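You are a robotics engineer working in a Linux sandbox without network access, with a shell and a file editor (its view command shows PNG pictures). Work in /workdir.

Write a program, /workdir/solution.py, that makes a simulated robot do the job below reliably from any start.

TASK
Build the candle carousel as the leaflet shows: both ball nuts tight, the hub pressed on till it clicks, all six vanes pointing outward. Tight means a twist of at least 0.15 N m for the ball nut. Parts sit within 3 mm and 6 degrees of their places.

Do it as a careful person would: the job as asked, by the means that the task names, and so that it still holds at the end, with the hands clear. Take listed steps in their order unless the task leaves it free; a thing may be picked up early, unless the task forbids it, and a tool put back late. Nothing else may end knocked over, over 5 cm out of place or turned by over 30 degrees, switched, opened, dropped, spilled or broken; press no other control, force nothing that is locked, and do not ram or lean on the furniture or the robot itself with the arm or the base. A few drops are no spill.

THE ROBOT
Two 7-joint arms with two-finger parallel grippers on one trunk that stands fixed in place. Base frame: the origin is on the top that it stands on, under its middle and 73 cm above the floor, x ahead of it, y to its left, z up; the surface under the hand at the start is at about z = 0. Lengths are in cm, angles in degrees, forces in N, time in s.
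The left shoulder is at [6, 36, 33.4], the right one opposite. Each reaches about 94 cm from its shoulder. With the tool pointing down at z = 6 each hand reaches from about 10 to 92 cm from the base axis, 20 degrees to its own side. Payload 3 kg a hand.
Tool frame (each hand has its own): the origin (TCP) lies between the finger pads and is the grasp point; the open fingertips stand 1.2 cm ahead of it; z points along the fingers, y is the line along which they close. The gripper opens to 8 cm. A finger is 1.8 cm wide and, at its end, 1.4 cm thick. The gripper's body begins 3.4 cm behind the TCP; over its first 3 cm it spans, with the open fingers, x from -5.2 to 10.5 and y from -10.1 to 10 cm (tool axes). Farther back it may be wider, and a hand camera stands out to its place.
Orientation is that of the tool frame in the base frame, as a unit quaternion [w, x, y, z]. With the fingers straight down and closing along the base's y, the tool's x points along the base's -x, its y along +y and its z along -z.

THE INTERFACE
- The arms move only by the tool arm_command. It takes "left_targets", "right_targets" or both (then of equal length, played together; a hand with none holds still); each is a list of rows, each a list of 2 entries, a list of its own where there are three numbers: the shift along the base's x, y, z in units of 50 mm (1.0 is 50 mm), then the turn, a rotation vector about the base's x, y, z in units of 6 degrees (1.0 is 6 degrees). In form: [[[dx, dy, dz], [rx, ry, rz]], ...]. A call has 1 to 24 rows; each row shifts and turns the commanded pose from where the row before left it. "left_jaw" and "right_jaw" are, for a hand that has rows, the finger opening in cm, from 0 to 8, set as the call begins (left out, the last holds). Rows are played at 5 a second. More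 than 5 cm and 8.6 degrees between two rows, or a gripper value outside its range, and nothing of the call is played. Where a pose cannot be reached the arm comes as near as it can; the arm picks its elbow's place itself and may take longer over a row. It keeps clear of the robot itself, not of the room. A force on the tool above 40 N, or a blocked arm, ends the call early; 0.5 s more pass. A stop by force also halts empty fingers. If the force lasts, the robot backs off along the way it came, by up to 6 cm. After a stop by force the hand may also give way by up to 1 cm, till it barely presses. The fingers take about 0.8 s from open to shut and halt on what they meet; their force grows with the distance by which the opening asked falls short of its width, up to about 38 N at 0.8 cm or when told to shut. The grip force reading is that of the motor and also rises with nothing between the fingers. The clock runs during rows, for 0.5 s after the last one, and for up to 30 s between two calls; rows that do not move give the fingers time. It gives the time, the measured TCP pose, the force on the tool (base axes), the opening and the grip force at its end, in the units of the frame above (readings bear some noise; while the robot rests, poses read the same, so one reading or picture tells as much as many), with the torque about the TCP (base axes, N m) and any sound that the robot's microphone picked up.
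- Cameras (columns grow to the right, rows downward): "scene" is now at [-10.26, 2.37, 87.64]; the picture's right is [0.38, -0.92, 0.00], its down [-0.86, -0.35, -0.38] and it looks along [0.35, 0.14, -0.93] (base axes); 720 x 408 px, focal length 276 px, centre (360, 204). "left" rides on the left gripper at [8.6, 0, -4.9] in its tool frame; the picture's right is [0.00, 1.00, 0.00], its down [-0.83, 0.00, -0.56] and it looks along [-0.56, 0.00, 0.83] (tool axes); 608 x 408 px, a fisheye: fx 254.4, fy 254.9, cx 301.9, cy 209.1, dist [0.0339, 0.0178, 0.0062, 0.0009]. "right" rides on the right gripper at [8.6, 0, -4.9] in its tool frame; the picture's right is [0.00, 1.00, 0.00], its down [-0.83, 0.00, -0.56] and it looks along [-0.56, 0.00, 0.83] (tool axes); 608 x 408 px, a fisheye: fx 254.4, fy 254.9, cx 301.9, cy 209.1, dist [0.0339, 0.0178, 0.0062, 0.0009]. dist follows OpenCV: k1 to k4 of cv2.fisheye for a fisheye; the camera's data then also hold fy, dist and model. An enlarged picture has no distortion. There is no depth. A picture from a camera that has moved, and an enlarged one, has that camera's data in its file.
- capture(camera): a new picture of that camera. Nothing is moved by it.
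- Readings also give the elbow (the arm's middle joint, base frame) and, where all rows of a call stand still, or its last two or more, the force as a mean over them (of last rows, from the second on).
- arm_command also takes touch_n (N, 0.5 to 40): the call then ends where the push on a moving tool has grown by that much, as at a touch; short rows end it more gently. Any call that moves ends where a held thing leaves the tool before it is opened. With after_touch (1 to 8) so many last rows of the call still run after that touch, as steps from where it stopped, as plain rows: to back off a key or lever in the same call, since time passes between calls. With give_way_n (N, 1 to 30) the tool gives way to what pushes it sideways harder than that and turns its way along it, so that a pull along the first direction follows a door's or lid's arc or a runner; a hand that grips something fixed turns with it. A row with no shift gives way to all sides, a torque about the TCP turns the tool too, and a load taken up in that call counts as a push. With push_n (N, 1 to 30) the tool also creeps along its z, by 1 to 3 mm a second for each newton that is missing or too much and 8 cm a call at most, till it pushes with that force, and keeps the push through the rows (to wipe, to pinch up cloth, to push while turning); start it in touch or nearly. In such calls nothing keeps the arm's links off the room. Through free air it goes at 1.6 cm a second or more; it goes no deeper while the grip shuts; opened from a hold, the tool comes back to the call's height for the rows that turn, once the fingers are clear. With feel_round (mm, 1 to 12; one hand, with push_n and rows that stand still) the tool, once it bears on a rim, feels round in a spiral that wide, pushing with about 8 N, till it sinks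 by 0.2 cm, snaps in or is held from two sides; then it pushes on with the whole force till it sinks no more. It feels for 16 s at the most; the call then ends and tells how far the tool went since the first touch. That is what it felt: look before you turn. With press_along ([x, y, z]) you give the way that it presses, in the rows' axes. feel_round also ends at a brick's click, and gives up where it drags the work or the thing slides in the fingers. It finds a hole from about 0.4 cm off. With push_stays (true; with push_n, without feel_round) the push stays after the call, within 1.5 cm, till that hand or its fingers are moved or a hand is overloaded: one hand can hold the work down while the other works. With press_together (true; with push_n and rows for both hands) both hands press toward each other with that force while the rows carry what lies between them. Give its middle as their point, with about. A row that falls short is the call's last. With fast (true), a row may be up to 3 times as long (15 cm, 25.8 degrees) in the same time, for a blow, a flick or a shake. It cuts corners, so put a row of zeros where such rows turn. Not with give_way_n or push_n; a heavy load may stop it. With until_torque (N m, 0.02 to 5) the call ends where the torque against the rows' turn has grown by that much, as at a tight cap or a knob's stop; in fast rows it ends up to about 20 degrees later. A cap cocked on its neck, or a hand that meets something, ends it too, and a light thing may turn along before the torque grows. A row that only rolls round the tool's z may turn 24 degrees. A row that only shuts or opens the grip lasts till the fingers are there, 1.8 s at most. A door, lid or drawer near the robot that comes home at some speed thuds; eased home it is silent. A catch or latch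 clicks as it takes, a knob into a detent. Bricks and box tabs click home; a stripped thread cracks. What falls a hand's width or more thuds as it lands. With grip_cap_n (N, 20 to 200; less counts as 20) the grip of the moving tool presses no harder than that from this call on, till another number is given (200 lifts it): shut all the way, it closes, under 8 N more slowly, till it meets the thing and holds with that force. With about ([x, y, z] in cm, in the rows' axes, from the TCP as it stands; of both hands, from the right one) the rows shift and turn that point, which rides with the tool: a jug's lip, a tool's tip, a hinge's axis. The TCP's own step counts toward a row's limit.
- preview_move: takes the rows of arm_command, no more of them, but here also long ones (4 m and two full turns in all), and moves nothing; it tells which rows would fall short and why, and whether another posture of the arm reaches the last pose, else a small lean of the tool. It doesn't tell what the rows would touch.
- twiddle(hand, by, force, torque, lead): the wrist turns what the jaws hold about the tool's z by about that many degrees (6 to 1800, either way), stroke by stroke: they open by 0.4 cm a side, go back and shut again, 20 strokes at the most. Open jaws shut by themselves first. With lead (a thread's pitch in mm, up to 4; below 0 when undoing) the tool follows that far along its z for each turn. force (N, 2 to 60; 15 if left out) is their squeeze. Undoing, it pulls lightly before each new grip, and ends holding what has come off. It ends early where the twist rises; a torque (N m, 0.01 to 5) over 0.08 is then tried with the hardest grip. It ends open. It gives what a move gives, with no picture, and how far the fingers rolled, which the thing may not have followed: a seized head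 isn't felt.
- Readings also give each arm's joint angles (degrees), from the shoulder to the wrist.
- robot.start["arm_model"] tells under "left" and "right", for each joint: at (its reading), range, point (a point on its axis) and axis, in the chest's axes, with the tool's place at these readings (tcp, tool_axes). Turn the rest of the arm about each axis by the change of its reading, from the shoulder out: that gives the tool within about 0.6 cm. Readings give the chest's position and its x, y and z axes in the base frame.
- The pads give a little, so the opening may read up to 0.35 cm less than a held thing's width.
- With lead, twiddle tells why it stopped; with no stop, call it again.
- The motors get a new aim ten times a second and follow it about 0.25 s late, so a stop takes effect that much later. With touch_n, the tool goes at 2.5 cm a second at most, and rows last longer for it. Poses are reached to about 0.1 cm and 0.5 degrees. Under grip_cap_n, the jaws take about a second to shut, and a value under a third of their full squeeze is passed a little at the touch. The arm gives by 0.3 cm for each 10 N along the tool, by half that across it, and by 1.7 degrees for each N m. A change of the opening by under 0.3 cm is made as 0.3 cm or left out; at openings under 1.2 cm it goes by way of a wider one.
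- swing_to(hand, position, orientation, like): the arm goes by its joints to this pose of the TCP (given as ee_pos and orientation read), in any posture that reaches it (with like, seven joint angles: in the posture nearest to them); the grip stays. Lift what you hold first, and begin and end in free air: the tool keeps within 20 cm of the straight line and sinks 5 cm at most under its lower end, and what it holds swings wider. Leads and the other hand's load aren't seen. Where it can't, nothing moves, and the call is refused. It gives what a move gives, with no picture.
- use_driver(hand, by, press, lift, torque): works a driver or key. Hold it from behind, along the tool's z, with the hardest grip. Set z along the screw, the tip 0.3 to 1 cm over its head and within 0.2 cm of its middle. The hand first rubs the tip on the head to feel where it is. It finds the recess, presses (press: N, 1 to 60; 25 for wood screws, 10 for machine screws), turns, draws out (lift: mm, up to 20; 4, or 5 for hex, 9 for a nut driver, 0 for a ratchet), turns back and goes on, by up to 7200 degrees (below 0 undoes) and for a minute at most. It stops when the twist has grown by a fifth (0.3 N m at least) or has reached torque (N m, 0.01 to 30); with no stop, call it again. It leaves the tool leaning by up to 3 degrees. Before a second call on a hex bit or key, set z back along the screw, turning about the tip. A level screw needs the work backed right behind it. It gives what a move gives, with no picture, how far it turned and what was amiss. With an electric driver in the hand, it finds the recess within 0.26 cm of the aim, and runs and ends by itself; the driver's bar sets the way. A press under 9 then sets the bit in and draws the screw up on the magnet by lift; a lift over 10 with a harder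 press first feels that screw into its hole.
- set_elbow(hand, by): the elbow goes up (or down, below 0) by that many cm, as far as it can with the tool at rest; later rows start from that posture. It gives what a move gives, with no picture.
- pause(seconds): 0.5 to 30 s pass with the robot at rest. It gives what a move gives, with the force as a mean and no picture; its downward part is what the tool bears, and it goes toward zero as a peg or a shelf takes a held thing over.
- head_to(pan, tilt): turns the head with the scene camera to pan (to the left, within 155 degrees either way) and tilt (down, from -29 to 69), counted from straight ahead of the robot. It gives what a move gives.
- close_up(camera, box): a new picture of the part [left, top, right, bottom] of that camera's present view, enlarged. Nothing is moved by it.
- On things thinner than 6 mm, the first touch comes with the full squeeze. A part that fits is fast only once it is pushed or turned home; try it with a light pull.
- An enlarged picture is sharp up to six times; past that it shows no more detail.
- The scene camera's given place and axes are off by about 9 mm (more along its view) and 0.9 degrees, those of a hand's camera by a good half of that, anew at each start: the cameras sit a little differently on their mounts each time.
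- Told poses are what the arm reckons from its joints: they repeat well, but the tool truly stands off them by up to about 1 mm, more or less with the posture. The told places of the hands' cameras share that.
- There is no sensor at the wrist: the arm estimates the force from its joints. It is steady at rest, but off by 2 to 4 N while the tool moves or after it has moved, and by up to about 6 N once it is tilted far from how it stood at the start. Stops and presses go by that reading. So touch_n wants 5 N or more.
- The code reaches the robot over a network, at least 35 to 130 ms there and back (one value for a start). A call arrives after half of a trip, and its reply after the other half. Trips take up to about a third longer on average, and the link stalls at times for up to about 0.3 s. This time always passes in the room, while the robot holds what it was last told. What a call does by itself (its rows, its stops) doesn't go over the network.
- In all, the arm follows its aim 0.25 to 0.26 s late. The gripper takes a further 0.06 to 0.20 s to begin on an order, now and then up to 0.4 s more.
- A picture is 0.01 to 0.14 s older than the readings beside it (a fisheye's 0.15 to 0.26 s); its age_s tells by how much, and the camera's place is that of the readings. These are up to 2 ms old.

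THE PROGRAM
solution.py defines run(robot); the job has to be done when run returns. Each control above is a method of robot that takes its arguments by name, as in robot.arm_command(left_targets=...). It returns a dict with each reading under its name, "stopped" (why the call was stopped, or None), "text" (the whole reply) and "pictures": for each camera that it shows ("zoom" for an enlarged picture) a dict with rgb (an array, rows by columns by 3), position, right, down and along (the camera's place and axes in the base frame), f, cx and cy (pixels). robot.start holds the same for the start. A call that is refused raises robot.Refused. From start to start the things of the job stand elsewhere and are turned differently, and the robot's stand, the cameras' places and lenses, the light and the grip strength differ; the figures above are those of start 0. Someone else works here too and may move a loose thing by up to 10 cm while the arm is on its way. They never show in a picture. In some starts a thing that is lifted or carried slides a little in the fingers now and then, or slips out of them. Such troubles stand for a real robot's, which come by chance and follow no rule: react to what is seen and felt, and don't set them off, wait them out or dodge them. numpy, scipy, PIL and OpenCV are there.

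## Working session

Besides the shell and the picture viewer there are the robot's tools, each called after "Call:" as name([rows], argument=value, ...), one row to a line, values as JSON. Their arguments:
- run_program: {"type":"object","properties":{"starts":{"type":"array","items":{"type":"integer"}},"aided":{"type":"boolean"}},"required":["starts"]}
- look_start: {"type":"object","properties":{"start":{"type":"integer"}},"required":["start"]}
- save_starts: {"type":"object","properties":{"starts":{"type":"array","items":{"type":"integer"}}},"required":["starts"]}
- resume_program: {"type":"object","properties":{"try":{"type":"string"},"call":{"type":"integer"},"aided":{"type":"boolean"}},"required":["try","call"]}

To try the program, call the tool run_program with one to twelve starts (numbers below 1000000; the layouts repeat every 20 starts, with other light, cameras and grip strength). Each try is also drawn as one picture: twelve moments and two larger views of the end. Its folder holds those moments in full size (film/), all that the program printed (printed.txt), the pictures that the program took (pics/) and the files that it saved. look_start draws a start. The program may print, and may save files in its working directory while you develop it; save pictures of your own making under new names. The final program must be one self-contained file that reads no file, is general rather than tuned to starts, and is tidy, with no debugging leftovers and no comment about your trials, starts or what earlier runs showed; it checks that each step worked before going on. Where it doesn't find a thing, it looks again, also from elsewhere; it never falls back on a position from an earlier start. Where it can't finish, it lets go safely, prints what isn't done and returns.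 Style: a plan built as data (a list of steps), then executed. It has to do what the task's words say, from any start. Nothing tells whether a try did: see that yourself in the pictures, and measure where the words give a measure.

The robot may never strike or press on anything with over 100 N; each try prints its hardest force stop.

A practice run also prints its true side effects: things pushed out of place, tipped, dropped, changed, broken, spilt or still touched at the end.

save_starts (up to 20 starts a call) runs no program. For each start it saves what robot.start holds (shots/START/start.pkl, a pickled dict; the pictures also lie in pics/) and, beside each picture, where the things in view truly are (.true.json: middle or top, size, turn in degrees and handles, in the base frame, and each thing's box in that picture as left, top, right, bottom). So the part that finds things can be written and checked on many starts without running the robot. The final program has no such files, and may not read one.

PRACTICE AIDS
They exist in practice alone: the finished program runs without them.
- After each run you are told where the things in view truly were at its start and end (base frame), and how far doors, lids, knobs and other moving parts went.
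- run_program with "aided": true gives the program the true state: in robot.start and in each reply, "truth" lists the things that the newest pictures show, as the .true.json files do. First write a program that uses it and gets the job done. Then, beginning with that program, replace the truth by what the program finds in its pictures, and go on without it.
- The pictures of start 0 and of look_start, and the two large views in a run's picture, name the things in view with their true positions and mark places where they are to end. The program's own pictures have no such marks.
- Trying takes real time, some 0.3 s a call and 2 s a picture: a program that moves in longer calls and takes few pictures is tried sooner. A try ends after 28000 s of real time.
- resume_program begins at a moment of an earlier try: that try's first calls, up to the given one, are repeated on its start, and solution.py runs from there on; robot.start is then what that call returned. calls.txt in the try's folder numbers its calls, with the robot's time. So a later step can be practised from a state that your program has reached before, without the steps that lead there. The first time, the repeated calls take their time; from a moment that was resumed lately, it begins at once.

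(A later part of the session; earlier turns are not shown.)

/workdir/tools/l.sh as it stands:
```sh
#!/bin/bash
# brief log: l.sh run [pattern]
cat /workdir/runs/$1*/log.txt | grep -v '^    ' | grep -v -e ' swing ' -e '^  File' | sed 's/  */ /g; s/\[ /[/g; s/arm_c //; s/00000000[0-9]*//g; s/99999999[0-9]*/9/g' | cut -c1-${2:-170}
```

View /workdir/runs/047_start47/film.png

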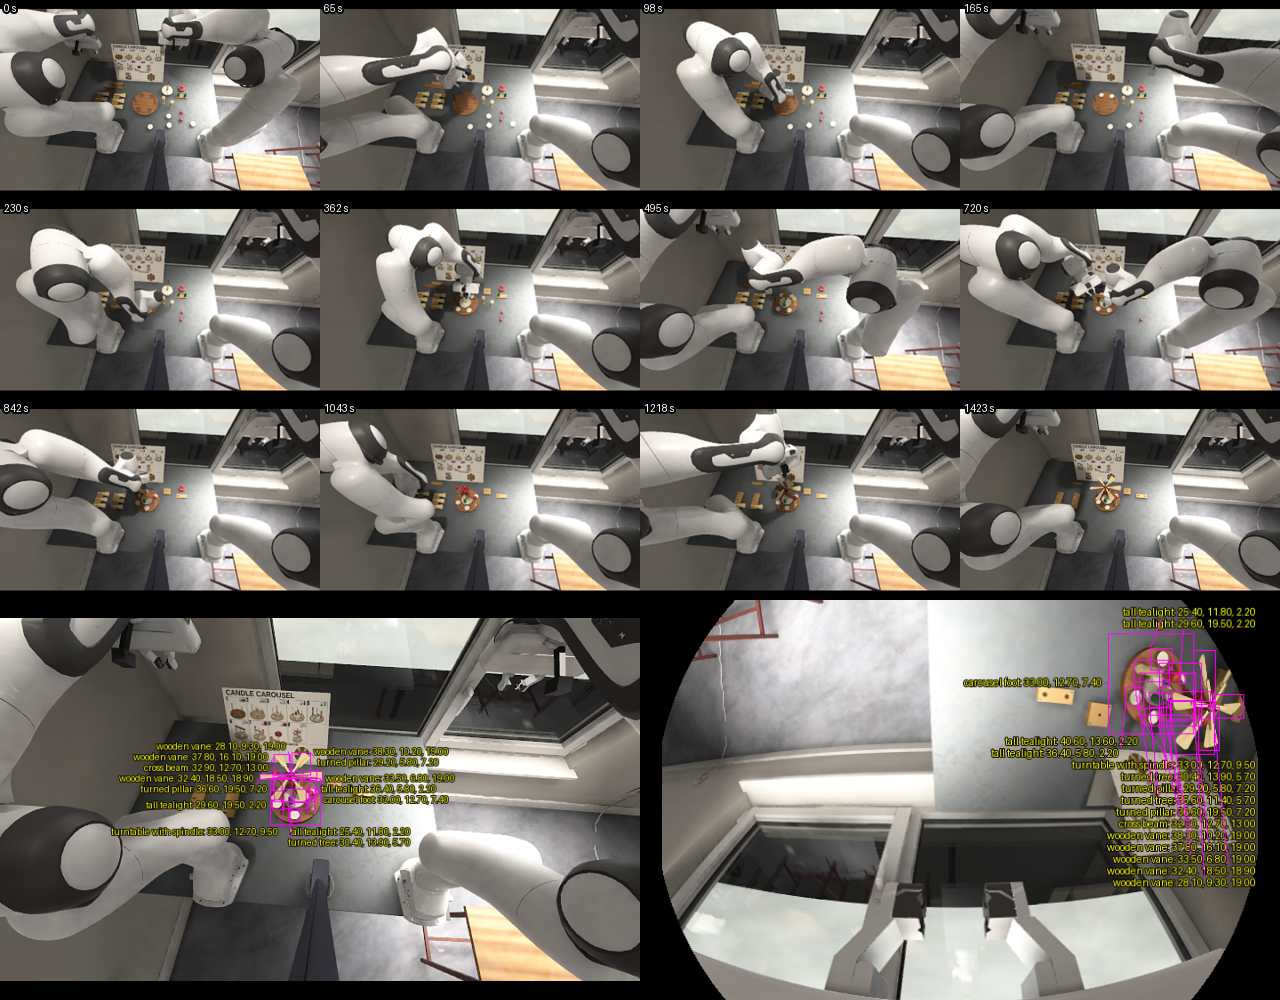

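```bash
cd /workdir && grep -h "heard" runs/047_start*/log.txt | sed 's/.*heard/heard/' | cut -c1-80 | sort | uniq -c; grep -c heard runs/047_start*/calls.txt | head -3; tools/l.sh 047_start47 230 | grep -n -B3 -A2 "above 40\|exceed\|40 N" | head -20; tools/l.sh 047_start47 170 | awk '/WAY ball/{c++} c==1' | sed -n 28,100p | cut -c1-150
```

```text
runs/047_start34/calls.txt:0
runs/047_start35/calls.txt:0
runs/047_start36/calls.txt:0
355- #398 l 4 t 578.7 [29.49 9.6 16.12] F [1.6 -0.9 2.8] g 2.73 
356- #399 l 3 t 579.9 [29.49 9.61 16.23] F [1.2 -0.5 2.2] g 2.73 
357- #400 l 9 {'touch_n': 7} t 581.8 [29.46 9.6 15.86] F [0.8 -0.7 3. ] g 2.73 in row 7 (left hand): the force on the tool changed by as much as was as 
358: #401 l 3 {'push_n': 8, 'feel_round': 3, 'press_along': [0, 0, -1]} t 588.0 [29.48 9.17 13.55] F [0.8 0.4 4.6] g 2.73 in row 3 (left hand): the force on the tool passed its limit at 40 N (th 
359- #402 l 2 {'touch_n': 10} t 588.9 [29.49 9.13 13.53] F [-0.1 -2. 7.9] g 2.73 
360- #403 l 2 {'left_jaw': 3.59} t 590.5 [29.57 9.16 13.53] F [0.9 -0.8 6.7] g 3.6 
 #440 r 2 {'right_jaw': 3.8} t 639.8 [29.43 6.32 15.6 ] F [0.4 -0.2 -0.1] g 3.78 
 #441 r 3 t 641.0 [29.43 6.2 16.19] F [0.8 -0.3 -0.2] g 3.78 
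 #442 l 2 {'left_jaw': 2.25} t 643.0 [39.02 39.01 54.02] F [1.3 -0.2 0.9] g 2.2 
 fit foot [85] m 0.78 [29.56 14.09 -0.12] d [-0.16 0.09 -0.02] [0.2 0.1 0.1] lean 0.09
 #448 l 1 t 650.6 [30.1 22.03 19.51] F [2.1 0. 2.6] g 2.2 
 #449 l 11 {'touch_n': 8} t 653.4 [29.94 22.02 15.22] F [0.2 -0.9 4.1] g 2.2 
 fit foot [86, 85] m 0.73 [29.62 14.12 -0.09] d [0.06 0.03 0.03] [0.1 -0. -0.3] lean 0.09
 #451 l 3 t 655.1 [30.15 22.04 15.01] F [0.7 -0.9 2.2] g 2.2 
 #452 l 3 t 656.3 [30.22 22.03 15.02] F [1.3 -1.5 2.2] g 2.2 
 #453 l 2 {'left_jaw': 1.15} t 657.5 [30.23 22.04 15.02] F [1.1 -1.5 2.1] g 1.12 
 #454 r 2 {'right_jaw': 0.0} t 658.6 [29.44 6.21 16.26] F [0.5 -3.7 1.2] g 2.45 
 #455 r 1 t 659.4 [29.44 6.21 16.26] F [0.1 -1.6 2. ] g 2.45 
 #456 r 2 t 660.4 [29.43 6.19 16.25] F [0.3 -2.3 2.8] g 2.45 
 #457 r 2 {'right_jaw': 3.2} t 661.6 [29.42 6.18 16.16] F [0.8 -0.9 -0.2] g 3.22 
 #458 r 14 t 665.0 [29.42 6.27 16.12] F [0.2 -1.3 -0.3] g 3.22 
 #459 r 2 t 665.9 [29.42 6.15 16.34] F [0.1 -0.3 0.6] g 3.22 
 #460 r 2 {'right_jaw': 0.0} t 667.1 [29.42 6.15 16.34] F [-0.2 -0.7 0.6] g 2.38 
 #461 r 1 t 667.9 [29.42 6.15 16.34] F [-0.7 -1.6 3.4] g 2.38 
 #462 r 13 t 671.1 [29.48 6.13 16.26] F [-0.7 -0.7 1.1] g 2.34 
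 #463 r 2 {'right_jaw': 3.2} t 672.8 [29.48 6.13 16.26] F [0. -0.6 0.7] g 3.15 
 #464 r 13 t 676.0 [29.45 6.18 16.22] F [0.3 0.1 0.2] g 3.15 
 #465 r 2 t 676.9 [29.44 6.18 16.21] F [0.2 0.2 0.2] g 3.15 
 #466 r 2 {'right_jaw': 0.0} t 678.1 [29.45 6.18 16.21] F [0.2 0. 0.5] g 2.45 
 #467 r 1 t 678.9 [29.45 6.18 16.21] F [0.3 -0.1 0.4] g 2.45 
 #468 r 13 t 682.2 [29.43 6.16 16.11] F [0.1 0.9 0.1] g 2.45 
 #469 r 2 {'right_jaw': 3.2} t 683.4 [29.43 6.16 16.11] F [-0.1 0.4 0.1] g 3.15 
 #470 r 13 t 686.5 [29.42 6.26 16.15] F [0.9 -0.5 0.7] g 3.15 
 #471 r 2 t 687.5 [29.43 6.13 16.17] F [0.9 -0.1 0.3] g 3.15 
 #472 r 2 {'right_jaw': 0.0} t 688.9 [29.42 6.13 16.17] F [0.6 0.2 0.3] g 2.42 
 #473 r 1 t 689.7 [29.43 6.13 16.16] F [0.1 -1.3 3.3] g 2.42 
 #474 r 13 t 692.9 [29.46 6.15 16.05] F [-0.2 0.8 1.2] g 2.42 
 #475 r 2 {'right_jaw': 3.2} t 694.1 [29.46 6.15 16.05] F [-1. -1.1 1.1] g 3.22 
 #476 r 13 t 697.3 [29.47 6.15 16.02] F [0.5 -0.8 1.1] g 3.22 
 #477 r 2 t 698.2 [29.46 6.16 16.03] F [0.5 -0.7 1.1] g 3.22 
 #478 r 2 {'right_jaw': 0.0} t 699.4 [29.43 6.23 16.12] F [0.2 0.5 1.5] g 2.38 
 #479 r 1 t 700.2 [29.43 6.23 16.12] F [-0.1 -0.8 3.7] g 2.38 
 #480 r 13 t 703.4 [29.37 6.16 16.03] F [-0.2 -1.3 1.8] g 2.38 
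 #481 r 2 {'right_jaw': 3.2} t 704.6 [29.37 6.16 16.02] F [0.5 -1. 1. ] g 3.18 
 #482 r 13 t 707.8 [29.39 6.27 15.98] F [-0.1 -1.2 0.3] g 3.18 
 #483 r 2 t 708.7 [29.51 6.15 16. ] F [-0.3 -0.7 0.9] g 3.18 
 #484 r 2 {'right_jaw': 0.0} t 709.9 [29.5 6.15 16. ] F [-0.3 -0.7 0.8] g 2.45 
 #485 r 1 t 710.7 [29.5 6.15 16. ] F [-1.3 -1.2 3.3] g 2.45 
 #486 r 13 t 713.9 [29.5 6.16 15.9 ] F [0.3 0.1 0.4] g 2.45 
 #487 r 2 {'right_jaw': 3.2} t 715.1 [29.5 6.15 15.89] F [0. -1.8 0.5] g 3.15 
 #488 r 13 t 718.2 [29.49 6.16 15.89] F [0.7 -1.6 0.5] g 3.15 
 #489 r 2 t 719.2 [29.36 6.17 15.86] F [0.4 -1.3 0.1] g 3.15 
 #490 r 2 {'right_jaw': 0.0} t 720.4 [29.38 6.16 15.87] F [0.4 -1.2 1.2] g 2.38 
 #491 r 1 t 721.2 [29.37 6.16 15.87] F [0.3 -2. 1.9] g 2.38 
 #492 r 13 t 724.4 [29.4 6.19 15.8 ] F [-0.1 -1. 1.5] g 2.38 
 #493 r 2 {'right_jaw': 3.2} t 725.5 [29.4 6.19 15.8 ] F [0. -0.1 0.4] g 3.18 
 #494 r 13 t 728.7 [29.42 6.24 15.82] F [0.1 -0.8 -0.2] g 3.18 
 #495 r 2 t 729.7 [29.42 6.22 15.84] F [0.1 -0.8 -0.1] g 3.18 
 #496 r 2 {'right_jaw': 0.0} t 730.9 [29.44 6.12 15.84] F [0.3 -2.5 1. ] g 2.38 
 #497 l 2 {'left_jaw': 0.0} t 732.1 [30.23 22. 15.03] F [1.8 -3.1 2.4] g 0.53 
 #498 r 24 {'until_torque': 0.22} t 738.4 [29.41 6.25 15.76] F [0.2 0.8 -0.3] g 2.38 
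 #499 r 1 {'until_torque': 0.22} t 739.4 [29.42 6.26 15.76] F [0.6 1.9 -0.4] g 2.38 
 #500 r 2 {'right_jaw': 3.2} t 740.5 [29.44 6.18 15.84] F [0.4 -1.6 0.9] g 3.18 
 #501 r 13 t 743.7 [29.44 6.18 15.83] F [0. -0.5 -0.8] g 3.18 
 #502 r 2 t 744.7 [29.41 6.16 15.72] F [-0.4 -0.5 -0.3] g 3.18 
 #503 r 2 {'right_jaw': 0.0} t 745.9 [29.4 6.17 15.73] F [-0.9 -0.1 0. ] g 2.45 
 #504 r 24 {'until_torque': 0.22} t 749.9 [29.43 6.33 15.7 ] F [0.3 -0.7 0.6] g 2.45 in row 10 (right hand): the torque grew by the amount asked; the 
 #505 r 2 {'right_jaw': 3.2} t 751.1 [29.43 6.32 15.69] F [0.5 -1.1 0.1] g 3.15 
 #506 r 2 {'right_jaw': 0.0} t 752.3 [29.44 6.33 15.69] F [0.5 -0.9 0.4] g 2.45 
 #507 r 16 {'until_torque': 0.22} t 754.3 [29.4 6.35 15.68] F [1.4 1. 1.9] g 2.34 in row 7 (right hand): the torque grew by the amount asked; the comm
 #508 r 2 {'right_jaw': 3.2} t 755.4 [29.4 6.35 15.68] F [1.3 0.2 1.7] g 3.15 
 #509 r 2 {'right_jaw': 0.0} t 756.8 [29.4 6.35 15.67] F [1.1 -0.1 1.8] g 2.34 
 #510 r 11 {'until_torque': 0.22} t 757.8 [29.4 6.37 15.68] F [-0.2 -1.7 -0.1] g 2.34 in row 3 (right hand): the torque grew by the amount asked; the 
 #511 r 2 {'right_jaw': 3.2} t 759.0 [29.4 6.37 15.68] F [-0.9 -1.9 -0.1] g 3.15 
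 #512 r 2 {'right_jaw': 0.0} t 760.2 [29.4 6.37 15.68] F [-0.8 -2. 0. ] g 2.34 
 #513 r 18 {'until_torque': 0.22} t 761.6 [29.4 6.38 15.68] F [-0.5 -1.5 0.9] g 2.34 in row 3 (right hand): the torque grew by the amount asked; the c
 #514 r 2 {'right_jaw': 3.2} t 762.8 [29.4 6.38 15.67] F [-0.4 -1. 0.3] g 3.15 
 #515 r 2 {'right_jaw': 0.0} t 764.2 [29.4 6.38 15.67] F [-0.4 -0.9 0.2] g 2.34 
 #516 r 17 {'until_torque': 0.22} t 765.1 [29.41 6.38 15.68] F [0.7 -1. 1.2] g 2.34 in row 2 (right hand): the torque grew by the amount asked; the co
```

```bash
cd /workdir && tools/l.sh 047_start47 170 | awk '/WAY ball/{c++} c==1' | sed -n 101,112p | cut -c1-150; sed -n 516,520p runs/047_start47/calls.txt | cut -c1-400; ls runs/047_start47/pics | head -3; grep -h "snap\|click\|crack" runs/047_start*/log.txt | sed 's/.*\[\(.*\)$/\1/' | cut -c1-100 | sort | uniq -c; grep -n "twist\|torque" -i runs/04[0-5]*/log.txt | grep " T \[" | head -5; sed -n 1,40p dev/e8.py | cut -c1-200
```

```text
 #517 r 2 {'right_jaw': 3.2} t 766.3 [29.41 6.38 15.68] F [0.4 -0.2 0.3] g 3.15 
 #518 r 2 {'right_jaw': 0.0} t 767.5 [29.41 6.38 15.68] F [0.6 0.1 0.3] g 2.34 
 #519 r 12 t 770.5 [29.32 6.35 15.69] F [-1.8 -1.3 1. ] g 2.34 
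 #520 r 2 {'right_jaw': 3.2} t 772.1 [29.4 6.35 15.69] F [0.5 -0.7 0.4] g 3.15 
 #521 l 2 {'left_jaw': 2.13} t 773.5 [30.23 22.07 15.02] F [1.5 -0.8 2.4] g 2.13 
 #522 l 5 t 775.1 [30.21 22.07 19.47] F [0.8 -0.6 1.4] g 2.13 
 fit foot [87] m 0.74 [29.32 14.04 -0.11] d [-0.31 -0.08 -0.02] [0. 0. -2.1] lean 0.05
 #524 r 2 {'right_jaw': 3.2} t 776.5 [29.4 6.35 15.69] F [0.5 -0.8 0.4] g 3.15 
 #525 r 5 t 778.1 [29.38 6.38 19.17] F [1.1 -1. 1. ] g 3.15 
 fit ball nut [88] m 0.85 [28.84 6.36 13.46] d [0.15 0.11 0.08] [0.1 0. 0. ] lean 0.2
 fit ball nut [88] m 0.85 [28.83 6.36 13.47] d [0.14 0.11 -0.82] [0.4 -0. -0. ] lean 0.43
STATE 11 call 526 real 1526
516 765.1 s arm_command
517 766.3 s arm_command
518 767.5 s arm_command
519 770.5 s arm_command
520 772.1 s arm_command
000_left.json
000_left.png
000_right.json

def run(robot):
    cell=Cell(robot)
    for a in cell.arms:
        if a.tool[2,3]<36: a.move(shifted(a.tool,Z*(36-a.tool[2,3])))
    cell.left.park()
    foot=None
    for a in (cell.right,cell.left):
        s=a.outward
        a.go(pose((36,-20 if s<0 else 36,38),tool_axes(0,-25)))
        v=a.look(); keep(v,'wide',side=a.side,tool=a.tool)
        if foot is None:
            v.grey=table_grey(v); foot=candidates([v],FOOT,FOOT.stances[0],1)[0][1]; say(foot[:3,3])
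        for yaw,tilt,wide in ((-90*s,5,1),(-90*s,-34,1),(0,-15,0),(90*s,-25,1)):
            try: a.go(*[a.aimed(foot[:3,3]+Z*2,yaw,tilt,d) for d in (36,40,44,48,52)])
            except Failed as e: say(yaw,tilt,e); continue
            say(yaw,tilt,a.tool[:3,3],a.joints,cell.reading['t'])
            keep(a.look(place(foot,np.vstack([around(11.5,3)*11.5,around(9,3)*9+Z*15]))),'cal',side=a.side,tool=a.tool,foot=foot)
            if wide: keep(a.look(),'wide',side=a.side,tool=a.tool)
        if s<0: a.park()
```

```bash
cd /workdir && for s in 37 43 44 45; do echo "=== $s"; cat runs/047_start$s/log.txt | sed 's/  */ /g; s/\[ /[/g' | grep -B7 -A2 "SAID the right arm can" | cut -c1-200 | grep -v "^STATE\|^TROUBLE"; done | head -60
```

```text
=== 37
 #442 swing r 0 t 770.3 [51.85 -36.74 20.22] F [-0.1 2.6 0.2] g 3.77 
 REFUSED swing_to it found no way there; nothing moved [23. 9. -19. 166. -147. -6. -193.] [11.2, -6.7, -10.4, 152.3, -98.2, 27.5, -130.5]
 #443 swing r 0 t 771.8 [40.11 -30.69 9.72] F [1.8 1. 0.3] g 3.77 
 REFUSED swing_to it found no way there; nothing moved [23. 9. -19. 166. -147. -6. -193.] [11.6, 1.1, -9.0, 159.6, -123.0, 11.4, -161.8]
 #444 swing r 0 t 773.0 [31.61 -29.63 6.4 ] F [2. -0.3 1.6] g 3.77 
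 REFUSED swing_to it found no way there; nothing moved [23. 9. -19. 166. -147. -6. -193.] [12.3, 4.8, -9.6, 163.6, -133.1, 3.3, -180.6]
 #445 preview right hand would fall short: row 1 (row 1: the arm would meet the robot's body; short by 1.1 cm and 4.0 degrees; no clear posture reaches the last pose from here; it does with the tool t
SAID the right arm can't get there; trying again
=== 43
 #147 swing r 0 t 246.4 [54. -31.97 29.95] F [2.9 -0.6 0.6] g 5.2 
 #148 swing r 0 t 248.4 [26.66 -37.55 13.75] F [2.2 0. -0.1] g 5.2 
 REFUSED swing_to it found no way there; nothing moved [7. 8. 26. 167. 149. -7. -102.] [-6.0, -6.8, 22.7, 163.5, 156.8, -23.5, -154.6]
 REFUSED swing_to it found no way there; nothing moved [0. 1. 24. 165. 153. -15. -128.] [-6.0, -6.8, 22.7, 163.5, 156.8, -23.5, -154.6]
 #149 swing r 0 t 249.5 [26.18 -35.73 11.65] F [2.3 -1.4 0.5] g 5.2 
 REFUSED swing_to it found no way there; nothing moved [0. 1. 24. 165. 153. -15. -128.] [-5.8, -3.0, 26.8, 164.2, 155.0, -19.7, -141.3]
 #150 preview right hand would fall short: row 1 (row 1: the arm would meet the robot's body; short by 2.2 cm and 6.0 degrees; no clear posture reaches the last pose from here; it does with the tool t
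SAID the right arm can't get there; trying again
--
 #167 swing r 0 t 277.5 [30.82 -18.28 27.96] F [1.4 -1.7 -0.7] g 5.2 
 REFUSED swing_to it found no way there; nothing moved [33. 8. -27. 167. -150. -7. -190.] [32.1, -29.5, -11.5, 155.7, -157.6, -27.0, -133.2]
 #168 swing r 0 t 278.9 [28.8 -22.84 15.43] F [1.8 0.2 -0.7] g 5.2 
 REFUSED swing_to it found no way there; nothing moved [33. 8. -27. 167. -150. -7. -190.] [33.0, -11.1, -20.5, 161.7, -152.9, -16.7, -162.5]
 #169 swing r 0 t 280.1 [26.02 -26.35 10.09] F [1.5 0.1 0.1] g 5.2 
 REFUSED swing_to it found no way there; nothing moved [33. 8. -27. 167. -150. -7. -190.] [35.7, -1.9, -27.5, 164.7, -150.3, -11.7, -177.7]
 #170 preview right hand would fall short: row 1 (row 1: the arm would meet the robot's body; short by 1.9 cm and 3.0 degrees; no clear posture reaches the last pose from here; it does with the tool t
SAID the right arm can't get there; trying again
=== 44
 #139 swing r 0 t 223.2 [51.54 -25.46 20.98] F [3.6 -3.2 -0.5] g 5.2 
 REFUSED swing_to it found no way there; nothing moved [-8. 9. 28. 165. 150. -8. -115.] [-2.9, -6.8, 15.2, 151.2, 99.5, 25.7, -78.0]
 #140 swing r 0 t 224.6 [40.88 -30.51 10.36] F [2.1 -1.1 -0.7] g 5.2 
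 REFUSED swing_to it found no way there; nothing moved [-8. 9. 28. 165. 150. -8. -115.] [-1.5, 1.2, 17.5, 158.0, 125.3, 8.8, -97.4]
 #141 swing r 0 t 225.8 [32.95 -32.59 7.08] F [1.1 -0.9 -0.4] g 5.2 
 REFUSED swing_to it found no way there; nothing moved [-8. 9. 28. 165. 150. -8. -115.] [-5.8, 5.1, 23.3, 161.4, 138.6, 0.3, -108.0]
 #142 preview right hand would fall short: row 1 (row 1: the arm would meet the robot's body; short by 2.7 cm and 4.0 degrees; no clear posture reaches the last pose from here; it does with the tool t
SAID the right arm can't get there; trying again
=== 45
 #424 swing r 0 t 713.7 [36.62 -27.62 26.18] F [1.9 0.5 -1.2] g 3.64 
 REFUSED swing_to it found no way there; nothing moved [18. 12. 22. 162. 149. -8. -125.] [26.6, -22.9, 3.5, 153.3, 153.4, -27.4, -168.6]
 #425 swing r 0 t 715.1 [32.43 -26.64 14.61] F [0. -0.3 -1.3] g 3.64 
 REFUSED swing_to it found no way there; nothing moved [18. 12. 22. 162. 149. -8. -125.] [22.5, -5.6, 12.5, 157.6, 151.2, -17.7, -146.8]
 #426 swing r 0 t 716.2 [28.61 -26.57 9.48] F [0.8 1.4 0.9] g 3.64 
 REFUSED swing_to it found no way there; nothing moved [18. 12. 22. 162. 149. -8. -125.] [22.6, 3.2, 15.0, 159.6, 150.0, -13.2, -135.4]
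 #427 preview right hand would fall short: row 1 (row 1: the arm would meet the robot's body; short by 2.5 cm and 4.0 degrees; no clear posture reaches the last pose from here; it does with the tool t
SAID the right arm can't get there; trying again
```

```bash
cd /workdir && for s in 34 36 37 44 50; do echo "=== $s"; tools/l.sh 047_start$s 140 | awk '/WAY beam/{c=1} /STATE 10/{c=0} c' | grep -v "^ #[0-9]* [lr] [0-9]* t\|REFUSED\|^STATE\|^TROUBLE" | sed 's/ F \[[^]]*\]//' | head -34; done
```

```text
=== 34
WAY beam [42.48 43.62 -0.03] left tilt 0 yaws 87 -93 cost 1.4 0.41 0.0 [-19. 14. 0. 157. 1. 10. 67.] [42. -16. 1. 155. 0. 41. -50.] cpu 1.96
 #344 l 2 {'left_jaw': 4.19} t 557.4 [38.95 38.96 53.97] g 4.17 
 fit beam [74] m 0.96 [42.48 43.63 0. ] d [0.02 0.01 0.03] [-0.1 -0.2 0.4] lean 0.35
 fit beam [74] m 0.96 [42.5 43.63 0. ] d [-0.08 0.01 0.01] [0.6 12.1 0.4] lean 1.91
 fit beam [74] m 0.96 [42.45 43.63 0. ] d [0.1 0.01 0.01] [-0.7 -11.9 0.4] lean 2.07
 fit beam [74] m 0.89 [42.59 43.61 0.05] d [-0.11 -0. 0.02] [0.9 20.3 0.3] lean 7.65
 fit beam [74] m 0.85 [42.35 43.62 0.06] d [0.13 -0.02 0.03] [-1.3 -19.6 0.5] lean 8.41
 #351 l 9 {'touch_n': 8} t 566.4 [42.74 48.72 1.53] g 4.17 
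 fit beam [75, 74] m 0.91 [42.47 43.65 -0.06] d [-0.01 0.03 -0.06] [0.3 0.3 0. ] lean 0.08
 #354 l 2 {'left_jaw': 0.0} t 569.2 [42.78 48.62 1.43] g 2.73 
 fit beam [76] m 0.84 [42.47 43.68 3.44] d [-0.01 0.02 0.01] [-0.1 0. -0.2] lean 0.16
 fit beam [76] m 0.84 [42.47 43.68 3.44] d [-0.01 0.02 0. ] [-0.1 0.1 -0.2] lean 0.22
 fit beam [77] m 0.88 [38.37 14.02 20.34] d [-0.02 0.01 -0.01] [0.1 -0. 0.1] lean 0.22
 fit beam [77] m 0.9 [38.37 14.01 20.32] d [-0.02 -0. -0.02] [0.1 0. 0.1] lean 0.23
 fit foot [77] m 0.82 [34.86 14.05 -0.01] d [-0.02 -0.03 -0.01] [-0.1 0. 0.7] lean 0.11
 fit ? [77] m 0.62 [34.88 14.01 0.54] d [0.03 -0.04 -0.01] [-1.9 -1.5 2.4] lean 2.49
 #363 l 5 {'touch_n': 10} t 581.8 [34.14 9.7 21.5 ] g 2.73 
 #364 l 5 {'touch_n': 10} t 583.3 [34.22 9.71 20.33] g 2.73 
 fit beam [78] m 0.72 [34.44 14.65 18.81] d [0.01 -0.02 -0. ] [0. -0. -0.] lean 0.39
 fit beam [78] m 0.7 [34.44 14.64 18.8 ] d [0.01 -0.03 -0.01] [0. -0. -0.] lean 0.39
 fit ? [78, 77] m 0.61 [34.87 14.01 0.53] d [-0.01 -0. -0.01] [-0. 0. 0.] lean 2.5
 #371 l 8 {'touch_n': 7} t 592.0 [34.24 9.63 19.66] g 2.73 
 #372 l 3 {'push_n': 8, 'feel_round': 3, 'press_along': [0, 0, -1]} t 596.7 [34.41 9.69 19. ] g 2.69 in row 3 (left hand): i
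 #373 l 5 {'touch_n': 10} t 598.3 [34.53 9.37 18.4 ] g 2.73 in row 5 (left hand): the force on the tool changed by as much a
 fit beam [79] m 0.02 [34.75 14.37 16.91] d [-0.01 0.06 -0. ] [-0. 0. -0.] lean 0.24
 fit beam [79] m 0.92 [34.71 14.25 18.56] d [-0.05 -0.07 1.64] [17.3 -0.8 0.4] lean 17.6
 #375 l 3 {'touch_n': 10} t 599.7 [34.69 9.43 17.61] g 2.73 
 #376 l 5 {'touch_n': 10} t 601.3 [34.66 9.41 16.56] g 2.73 
 fit beam [80] m 0.21 [34.96 14.12 15.21] d [0.08 0.02 -0. ] [0.1 0. 0.7] lean 0.34
 fit beam [80] m 0.0 [34.88 14.1 15.21] d [0. 0. 0.] [0. -0. -0.] lean 0.42
SAID the beam does not sit in the fingers as it should; trying again
 fit foot [81, 82] m 0.09 [34.88 14.28 -0.01] d [0.02 0.23 -0.01] [-0. 0. 0.2] lean 0.11
 found []
 fit beam [83] m 0.32 [38.4 14.25 20.5 ] d [0.06 0.17 0.01] [0.5 -0. 0.1] lean 0.47
=== 36
WAY beam [44.43 25.2 0.37] right tilt 0 yaws 78 85 cost 2.56 1.57 0.0 [56. 40. -0. 103. -0. 36. -22.] [56. -14. 1. 153. 0. 41. -28.] cpu 1.8
 #369 r 2 {'right_jaw': 4.19} t 550.8 [29.53 14.07 15.92] g 4.22 
 fit beam [76] m 0.39 [44.44 25.39 0.31] d [0.08 0.17 -0.06] [-0.4 0.5 -0.1] lean 0.86
 fit beam [76] m 0.74 [44.68 25.38 0.48] d [0.2 0.19 0.1 ] [-2.8 -16.2 -0.1] lean 30.41
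 fit beam [76] m 0.48 [44.36 25.39 0.44] d [0.11 0.16 0.06] [-1.1 -7.7 -0. ] lean 6.21
 fit beam [76] m 0.75 [44.69 25.36 0.5 ] d [0.1 0.2 0.07] [-0.2 -3.7 -0.1] lean 31.7
 fit beam [76] m 0.33 [44.2 25.12 0.58] d [0.07 -0.14 0.16] [1.1 0.8 -0.1] lean 29.0
 #377 r 9 {'touch_n': 8} t 563.5 [42.82 17.54 1.62] g 4.22 
 fit beam [77, 76] m 0.7 [44.69 25.29 0.57] d [0.01 -0.09 0.1 ] [-0.7 -2.3 0. ] lean 32.77
 #380 r 2 {'right_jaw': 0.0} t 566.3 [42.71 17.59 1.44] g 2.74 
 fit beam [78] m 0.67 [44.71 25.33 4.04] d [0.04 0.06 -0.01] [0. 0.1 -0.2] lean 32.62
 fit beam [78] m 0.64 [44.73 25.4 4.02] d [0.05 0.13 -0.02] [0.2 0.2 -0.1] lean 32.51
SAID the beam sits askew in the fingers; trying again
 #390 r 13 {'touch_n': 7} t 582.8 [33.05 -14.99 1.45] g 2.74 in row 13 (right hand): the force on the tool changed by as m
 #391 r 2 {'right_jaw': 4.19} t 584.0 [33.05 -14.99 1.44] g 4.22 
WAY beam [25. -15. 0.] left tilt 0 yaws 180 -95 cost 0.65 0.0 0.03 [74. 27. 0. 130. -0. 23. -106.] [57. -14. -1. 153. -0. 41. -38.] cpu 1.74
 #396 l 2 {'left_jaw': 4.19} t 594.8 [39.01 38.97 54. ] g 4.25 
 fit beam [79] m 0.03 [24.82 -14.95 0.12] d [-0.18 0.05 0.12] [0.3 -0. 0. ] lean 0.33
 fit beam [79] m 0.04 [25.08 -14.63 0.1 ] d [0.08 0.24 0.09] [0.2 0.4 -0. ] lean 14.25
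 fit beam [79] m 0.03 [24.87 -16.5 0.21] d [-0.13 -1.37 0.19] [0.4 -0.7 2.1] lean 13.63
 fit beam [79] m 0.03 [25.06 -14.65 -0.11] d [0.06 0.11 -0.17] [0.3 -0.2 0. ] lean 28.25
 fit beam [79] m 0.03 [24.96 -15.07 -0.03] d [-0.04 0.17 -0.08] [0.5 -0.4 0.4] lean 27.49
SAID the beam is not where it was; trying again
 #403 l 2 {'left_jaw': 4.25} t 604.8 [20.8 -15.01 4.94] g 4.25 
 fit foot [81, 80] m 0.75 [28.83 6.04 -0.06] d [0.04 -0.08 -0.02] [0. -0.1 -0.1] lean 0.15
 fit ball nut [80] m 0.96 [27.66 -33.95 -0.06] d [0.18 -0.01 -0.04] [-0. -0. 0.] lean 0.01
 fit ball nut [80, 81] m 0.95 [32.13 -24.28 -0.11] d [0.11 -0.09 -0.06] [-0. -0. -0.] lean 0.02
 found [('beam', 18.6, -7.5, -0.3, -1, 2)]
WAY beam [18.65 -7.53 -0.33] left tilt 0 yaws -1 -95 cost 1.98 1.59 0.03 [69. 21. 0. 142. 0. 17. 68.] [56. -14. 1. 153. 0. 41. -38.] cpu 2.0
 #413 l 2 {'left_jaw': 4.19} t 621.4 [24.28 -13.84 35.44] g 4.25 
 fit beam [82] m 0.97 [18.64 -7.53 -0.17] d [-0.01 0.02 0.17] [-0.4 -0.2 -0. ] lean 0.43
 fit beam [82] m 0.96 [18.63 -7.56 -0.14] d [-0.02 0.1 0.17] [11. -0.3 -0. ] lean 2.97
 fit beam [82] m 0.96 [18.64 -7.49 -0.17] d [-0. -0.07 0.15] [-11.9 -0.1 -0. ] lean 2.14
 fit beam [82] m 0.85 [18.58 -7.66 -0.03] d [-0.07 0.12 0.24] [18.7 -0. -0.1] lean 9.33
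=== 37
WAY beam [44.66 36.77 0.5 ] left tilt 0 yaws 72 -88 cost 0.38 0.0 0.03 [-7. 14. -0. 154. -0. 11. 65.] [47. -6. 1. 144. 0. 42. -41.] cpu 0.85
 #374 l 2 {'left_jaw': 4.19} t 676.1 [36.37 14.62 15.85] g 4.24 
 fit beam [74] m 0.48 [44.82 37.04 0.29] d [0.21 0.25 -0.2 ] [-0.3 -1.4 -0.2] lean 1.41
 fit beam [74] m 0.57 [44.9 36.93 0.41] d [0.18 0.18 -0.1 ] [1.3 4.2 -0.2] lean 9.63
 fit beam [74] m 0.51 [44.67 36.99 0.4 ] d [0.18 0.17 -0.11] [-2.2 -6.1 -0.2] lean 7.52
 fit beam [74] m 0.82 [44.99 36.91 0.38] d [0.16 0.19 -0.17] [-0.2 -1.3 -0.2] lean 29.29
 fit beam [74] m 0.34 [44.28 37.57 -0.33] d [-0.1 0.71 -0.89] [3.5 -0.5 -0.7] lean 28.82
 #382 l 9 {'touch_n': 8} t 687.7 [46.07 40.99 1.64] g 4.24 
 fit beam [75, 74] m 0.78 [44.98 36.86 0.47] d [-0.01 -0.04 0.09] [-0.1 0. -0. ] lean 29.29
 #385 l 2 {'left_jaw': 0.0} t 690.4 [46.12 40.89 1.37] g 2.78 
 fit beam [76] m 0.8 [45. 36.89 3.99] d [0. 0.06 -0.01] [0.1 -0.2 -0.3] lean 29.44
 fit beam [76] m 0.8 [45. 36.89 3.99] d [0. 0.06 -0.01] [0.1 -0.3 -0.3] lean 29.57
SAID the beam sits askew in the fingers; trying again
 #396 l 13 {'touch_n': 7} t 710.8 [21.34 -9.97 1.37] g 2.76 in row 13 (left hand): the force on the tool changed by as much
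 #397 l 2 {'left_jaw': 4.19} t 712.0 [21.34 -9.97 1.36] g 4.16 
WAY beam [25. -12. 0.] left tilt 0 yaws 150 -88 cost 0.35 0.0 0.03 [72. 22. 0. 139. -0. 18. -138.] [47. -6. 1. 144. 0. 42. -41.] cpu 0.61
 #399 l 2 {'left_jaw': 4.19} t 715.1 [21.41 -9.91 4.86] g 4.16 
 fit beam [77] m 0.96 [24.94 -12.13 -0.15] d [-0.06 -0.13 -0.15] [-0.6 0. 0.8] lean 0.57
 fit beam [77] m 0.96 [24.95 -12.11 -0.15] d [-0.11 -0.21 -0.16] [-11.4 6.2 0.7] lean 1.1
 fit beam [77] m 0.96 [24.93 -12.15 -0.15] d [-0.01 -0.05 -0.16] [10.1 -6. 0.8] lean 2.28
 fit beam [77] m 0.86 [25.02 -12.04 -0.09] d [-0.09 -0.24 -0.15] [-17.7 9.6 0.7] lean 7.89
 fit beam [77] m 0.84 [24.91 -12.26 -0.06] d [0.03 -0.05 -0.12] [16.1 -9.7 0.9] lean 9.25
 #405 l 9 {'touch_n': 8} t 721.3 [21.31 -10.11 1.68] g 4.16 
 fit beam [78, 77] m 0.95 [24.93 -12.14 -0.16] d [-0.01 -0.01 -0.01] [0.1 0.2 0.1] lean 0.52
 #409 l 2 {'left_jaw': 0.0} t 725.1 [21.26 -10.16 1.38] g 2.7 
 fit beam [79] m 0.86 [24.93 -12.18 3.4 ] d [0.01 -0.02 -0.01] [0. 0. 0.3] lean 0.56
 fit beam [79] m 0.84 [24.9 -12.16 3.39] d [-0.02 0. -0.02] [0. -0.1 0.3] lean 0.48
 fit beam [80] m 0.79 [40.24 6.67 20.3 ] d [-0.01 -0.01 0. ] [0.2 0. -0. ] lean 0.63
 fit beam [80] m 0.78 [40.24 6.62 20.26] d [-0.01 -0.06 -0.04] [0.2 0. -0. ] lean 0.61
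 fit foot [80] m 0.75 [36.77 6.68 -0.08] d [0.1 -0.05 -0.08] [-0.1 0. 0.3] lean 0.13
 fit ? [80] m 0.73 [36.71 6.69 0.46] d [-0.06 0.01 -0.01] [0. 0.2 -1.7] lean 0.24
 #418 l 4 {'touch_n': 10} t 737.1 [36.95 2.59 21.37] g 2.7 
 #419 l 4 {'touch_n': 10} t 738.5 [36.99 2.6 20.47] g 2.7 
 fit beam [81] m 0.72 [36.8 6.73 18.86] d [0.01 -0.03 -0.01] [-0.1 0.1 0.1] lean 0.61
=== 44
WAY beam [43.04 31.51 0.55] left tilt 0 yaws -106 -103 cost 0.62 0.26 0.0 [14. 11. 0. 160. 1. 8. -92.] [59. -12. -0. 151. -0. 41. -45.] cpu 
 #411 l 2 {'left_jaw': 4.19} t 643.6 [30.95 13.04 15.78] g 4.22 
 fit beam [79] m 0.49 [43.15 31.36 0.3 ] d [0.16 -0.16 -0.25] [-1.5 -2.8 0.2] lean 3.2
 fit beam [79] m 0.57 [43.22 31.38 0.39] d [0.12 -0.11 -0.17] [1.4 6.2 0. ] lean 7.64
 fit beam [79] m 0.5 [43. 31.5 0.4] d [0.13 -0.06 -0.17] [-1.3 -3.4 0.2] lean 10.42
 fit beam [79] m 0.88 [43.31 31.39 0.44] d [0.1 -0.07 -0.17] [-0.4 -0.2 0.2] lean 28.35
 fit beam [79] m 0.38 [42.75 31.45 1.49] d [-0.01 -0.14 0.88] [0.3 2.2 0.1] lean 30.23
 #418 l 9 {'touch_n': 8} t 652.8 [41.72 26.59 1.74] g 4.22 
 fit beam [80, 79] m 0.84 [43.35 31.43 0.54] d [0.04 0.04 0.1 ] [0.2 -0.8 -0. ] lean 29.11
 #424 l 2 {'left_jaw': 0.0} t 659.3 [41.82 26.65 1.36] g 2.78 
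 fit beam [81] m 0.79 [43.33 31.38 4.03] d [-0.03 -0.03 -0.02] [-0.2 0.1 0.1] lean 29.16
 fit beam [81] m 0.79 [43.32 31.38 4.02] d [-0.04 -0.04 -0.03] [-0.3 0.2 0.1] lean 29.07
SAID the beam sits askew in the fingers; trying again
 #433 l 13 {'touch_n': 7} t 673.4 [20.69 -20.52 1.39] g 2.78 
 #434 l 2 {'left_jaw': 4.19} t 674.6 [20.68 -20.51 1.31] g 4.18 
WAY beam [25. -18. 0.] left tilt 0 yaws -150 -103 cost 0.18 0.0 0.03 [75. 33. 0. 119. 0. 28. -75.] [58. -13. -1. 152. -0. 41. -46.] cpu 0.61
 #436 l 2 {'left_jaw': 4.19} t 677.8 [20.64 -20.48 4.8 ] g 4.18 
 fit beam [82] m 0.98 [25.11 -18.1 -0.12] d [0.11 -0.1 -0.12] [-0.2 -0.2 -0.2] lean 0.33
 fit beam [82] m 0.96 [25.14 -18.12 -0.1 ] d [0.07 -0.02 -0.12] [9.9 5.6 -0.2] lean 2.57
 fit beam [82] m 0.98 [25.08 -18.08 -0.13] d [0.14 -0.18 -0.15] [-10.4 -6. -0.2] lean 1.93
 fit beam [82] m 0.87 [25.23 -18.18 0. ] d [0.11 0.02 -0.06] [16.5 9.1 -0.1] lean 9.19
 fit beam [82] m 0.87 [25.05 -18.01 -0.11] d [0.17 -0.21 -0.17] [-17.7 -10.2 -0.2] lean 7.57
 #442 l 9 {'touch_n': 8} t 684.0 [21.47 -20.17 1.64] g 4.18 
 fit beam [83, 82] m 0.9 [25.11 -18.11 -0.12] d [0. -0. 0.] [-0.3 -0.1 -0. ] lean 0.59
 #445 l 2 {'left_jaw': 0.0} t 686.6 [21.48 -20.19 1.39] g 2.7 
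 fit beam [84] m 0.85 [25.1 -18.11 3.36] d [-0.04 -0.01 0. ] [0. -0. -0.] lean 0.55
 fit beam [84] m 0.85 [25.09 -18.11 3.35] d [-0.04 -0.01 0. ] [0.1 -0. -0. ] lean 0.5
 fit beam [85] m 0.96 [26.7 7.94 20.42] d [-0. 0.03 -0. ] [0. -0. -0.1] lean 0.59
 fit beam [85] m 0.93 [26.7 7.94 20.41] d [-0. 0.03 -0. ] [0. -0. -0.1] lean 0.6
 fit foot [85] m 0.78 [29.12 5.48 -0.05] d [-0.08 0.06 -0.05] [-0. -0. -0.3] lean 0.03
 fit ? [85] m 0.81 [29.12 5.5 0.49] d [-0. 0.03 -0.01] [0.2 0. -0.5] lean 0.15
 #454 l 4 {'touch_n': 10} t 697.6 [28.12 1.42 21.33] g 2.7 
 #455 l 4 {'touch_n': 10} t 699.0 [28.13 1.27 20.48] g 2.7 
 fit beam [86] m 0.83 [29.07 5.32 18.98] d [-0. -0.03 0. ] [0. 0. 0.] lean 0.19
=== 50
WAY beam [43.46 30.14 0.4 ] right tilt 0 yaws 109 102 cost 1.07 0.59 0.0 [63. 71. 0. 46. 0. 63. -46.] [63. 5. 0. 130. 0. 44. -39.] cpu 1.04
 #355 r 2 {'right_jaw': 4.19} t 567.2 [29.2 13.65 16.07] g 4.22 
 fit beam [72] m 0.5 [43.61 30.38 0.36] d [0.2 0.26 -0.04] [1.9 -4.3 -0.2] lean 4.67
 fit beam [72] m 0.87 [43.78 30.38 0.47] d [0.25 0.21 0.05] [4.5 -12.5 -0.3] lean 27.33
 fit beam [72] m 0.55 [43.5 30.22 0.52] d [0.2 0.13 0.11] [2.1 -6.8 -0.3] lean 6.88
 fit beam [72] m 0.86 [43.78 30.37 0.48] d [0.15 0.17 0.02] [0.1 0.1 -0.3] lean 27.92
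 fit beam [72] m 0.38 [42.88 30.64 -0.47] d [-0.31 0.59 -0.92] [5.7 -3.5 -1. ] lean 23.28
 #362 r 9 {'touch_n': 8} t 576.2 [42.02 34.97 1.74] g 4.22 
 fit beam [73, 72] m 0.84 [43.81 30.35 0.53] d [0.03 -0.02 0.06] [0.2 -1.1 0. ] lean 28.42
 #365 r 2 {'right_jaw': 0.0} t 579.4 [41.9 35.01 1.42] g 2.76 
 fit beam [74] m 0.77 [43.77 30.37 4.03] d [0.04 0.05 0. ] [0.1 0. -0.1] lean 28.45
 fit beam [74] m 0.76 [43.77 30.35 4.04] d [0.04 0.03 0.01] [0.2 -0. -0. ] lean 28.49
SAID the beam sits askew in the fingers; trying again
 #376 r 13 {'touch_n': 7} t 598.4 [50.36 -27.51 1.4 ] g 2.76 in row 13 (right hand): the force on the tool changed by as mu
 #377 r 2 {'right_jaw': 4.19} t 599.6 [50.36 -27.52 1.4 ] g 4.16 
WAY beam [46. -30. 0.] right tilt 0 yaws 30 102 cost 0.2 0.0 0.03 [11. 19. -0. 147. -0. 15. -19.] [62. 4. 0. 132. 0. 44. -40.] cpu 0.53
 #379 r 2 {'right_jaw': 4.19} t 602.6 [50.3 -27.52 4.83] g 4.16 
 fit beam [75] m 0.96 [46.01 -30.09 -0.12] d [0.01 -0.09 -0.12] [0.1 0.1 -0.1] lean 0.17
 fit beam [75] m 0.96 [46.03 -30.11 -0.12] d [-0.03 -0.01 -0.13] [10.4 6. -0.1] lean 2.02
 fit beam [75] m 0.96 [46. -30.07 -0.11] d [0.06 -0.18 -0.12] [-10.8 -6.1 -0.1] lean 1.62
 fit beam [75] m 0.82 [46.06 -30.23 -0.05] d [-0.06 -0.02 -0.11] [15.3 9. -0.2] lean 10.22
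 fit beam [75] m 0.88 [45.93 -30.02 -0.04] d [0.05 -0.22 -0.1 ] [-18.2 -10.2 -0.1] lean 7.11
 #385 r 9 {'touch_n': 8} t 609.0 [49.66 -27.99 1.7 ] g 4.16 
 fit beam [76, 75] m 0.89 [46.03 -30.08 -0.14] d [0.02 0.01 -0.03] [0.1 -0.1 0. ] lean 0.16
 #392 r 2 {'right_jaw': 0.0} t 616.3 [49.67 -28. 1.42] g 2.7 
 fit beam [77] m 0.86 [46.08 -30.03 3.36] d [0.04 0.01 -0.01] [0.1 -0.1 -0.2] lean 0.26
 fit beam [77] m 0.86 [46.08 -30.02 3.36] d [0.05 0.01 -0.02] [0.1 -0.1 -0.1] lean 0.27
 fit beam [78] m 0.93 [33.39 8.49 20.27] d [0. -0.04 0.01] [-0.1 -0. -0.1] lean 0.42
 fit beam [78] m 0.93 [33.4 8.49 20.27] d [0. -0.05 0.01] [-0.1 0. -0.1] lean 0.42
 fit foot [78] m 0.76 [30.9 6.04 -0.04] d [0.03 -0. -0.04] [0.1 -0. -0.4] lean 0.15
 fit ? [78] m 0.74 [30.85 6.05 0.5 ] d [-0.05 0.01 -0.01] [-0.1 0.1 -1.2] lean 0.08
 #401 r 4 {'touch_n': 10} t 627.2 [29.98 10.19 21.5 ] g 2.7 
 #402 r 5 {'touch_n': 10} t 628.8 [29.99 10.1 20.45] g 2.7 
 fit beam [79] m 0.83 [30.87 6.04 18.89] d [-0.01 0.04 -0. ] [0.1 -0.1 0.1] lean 0.13
```

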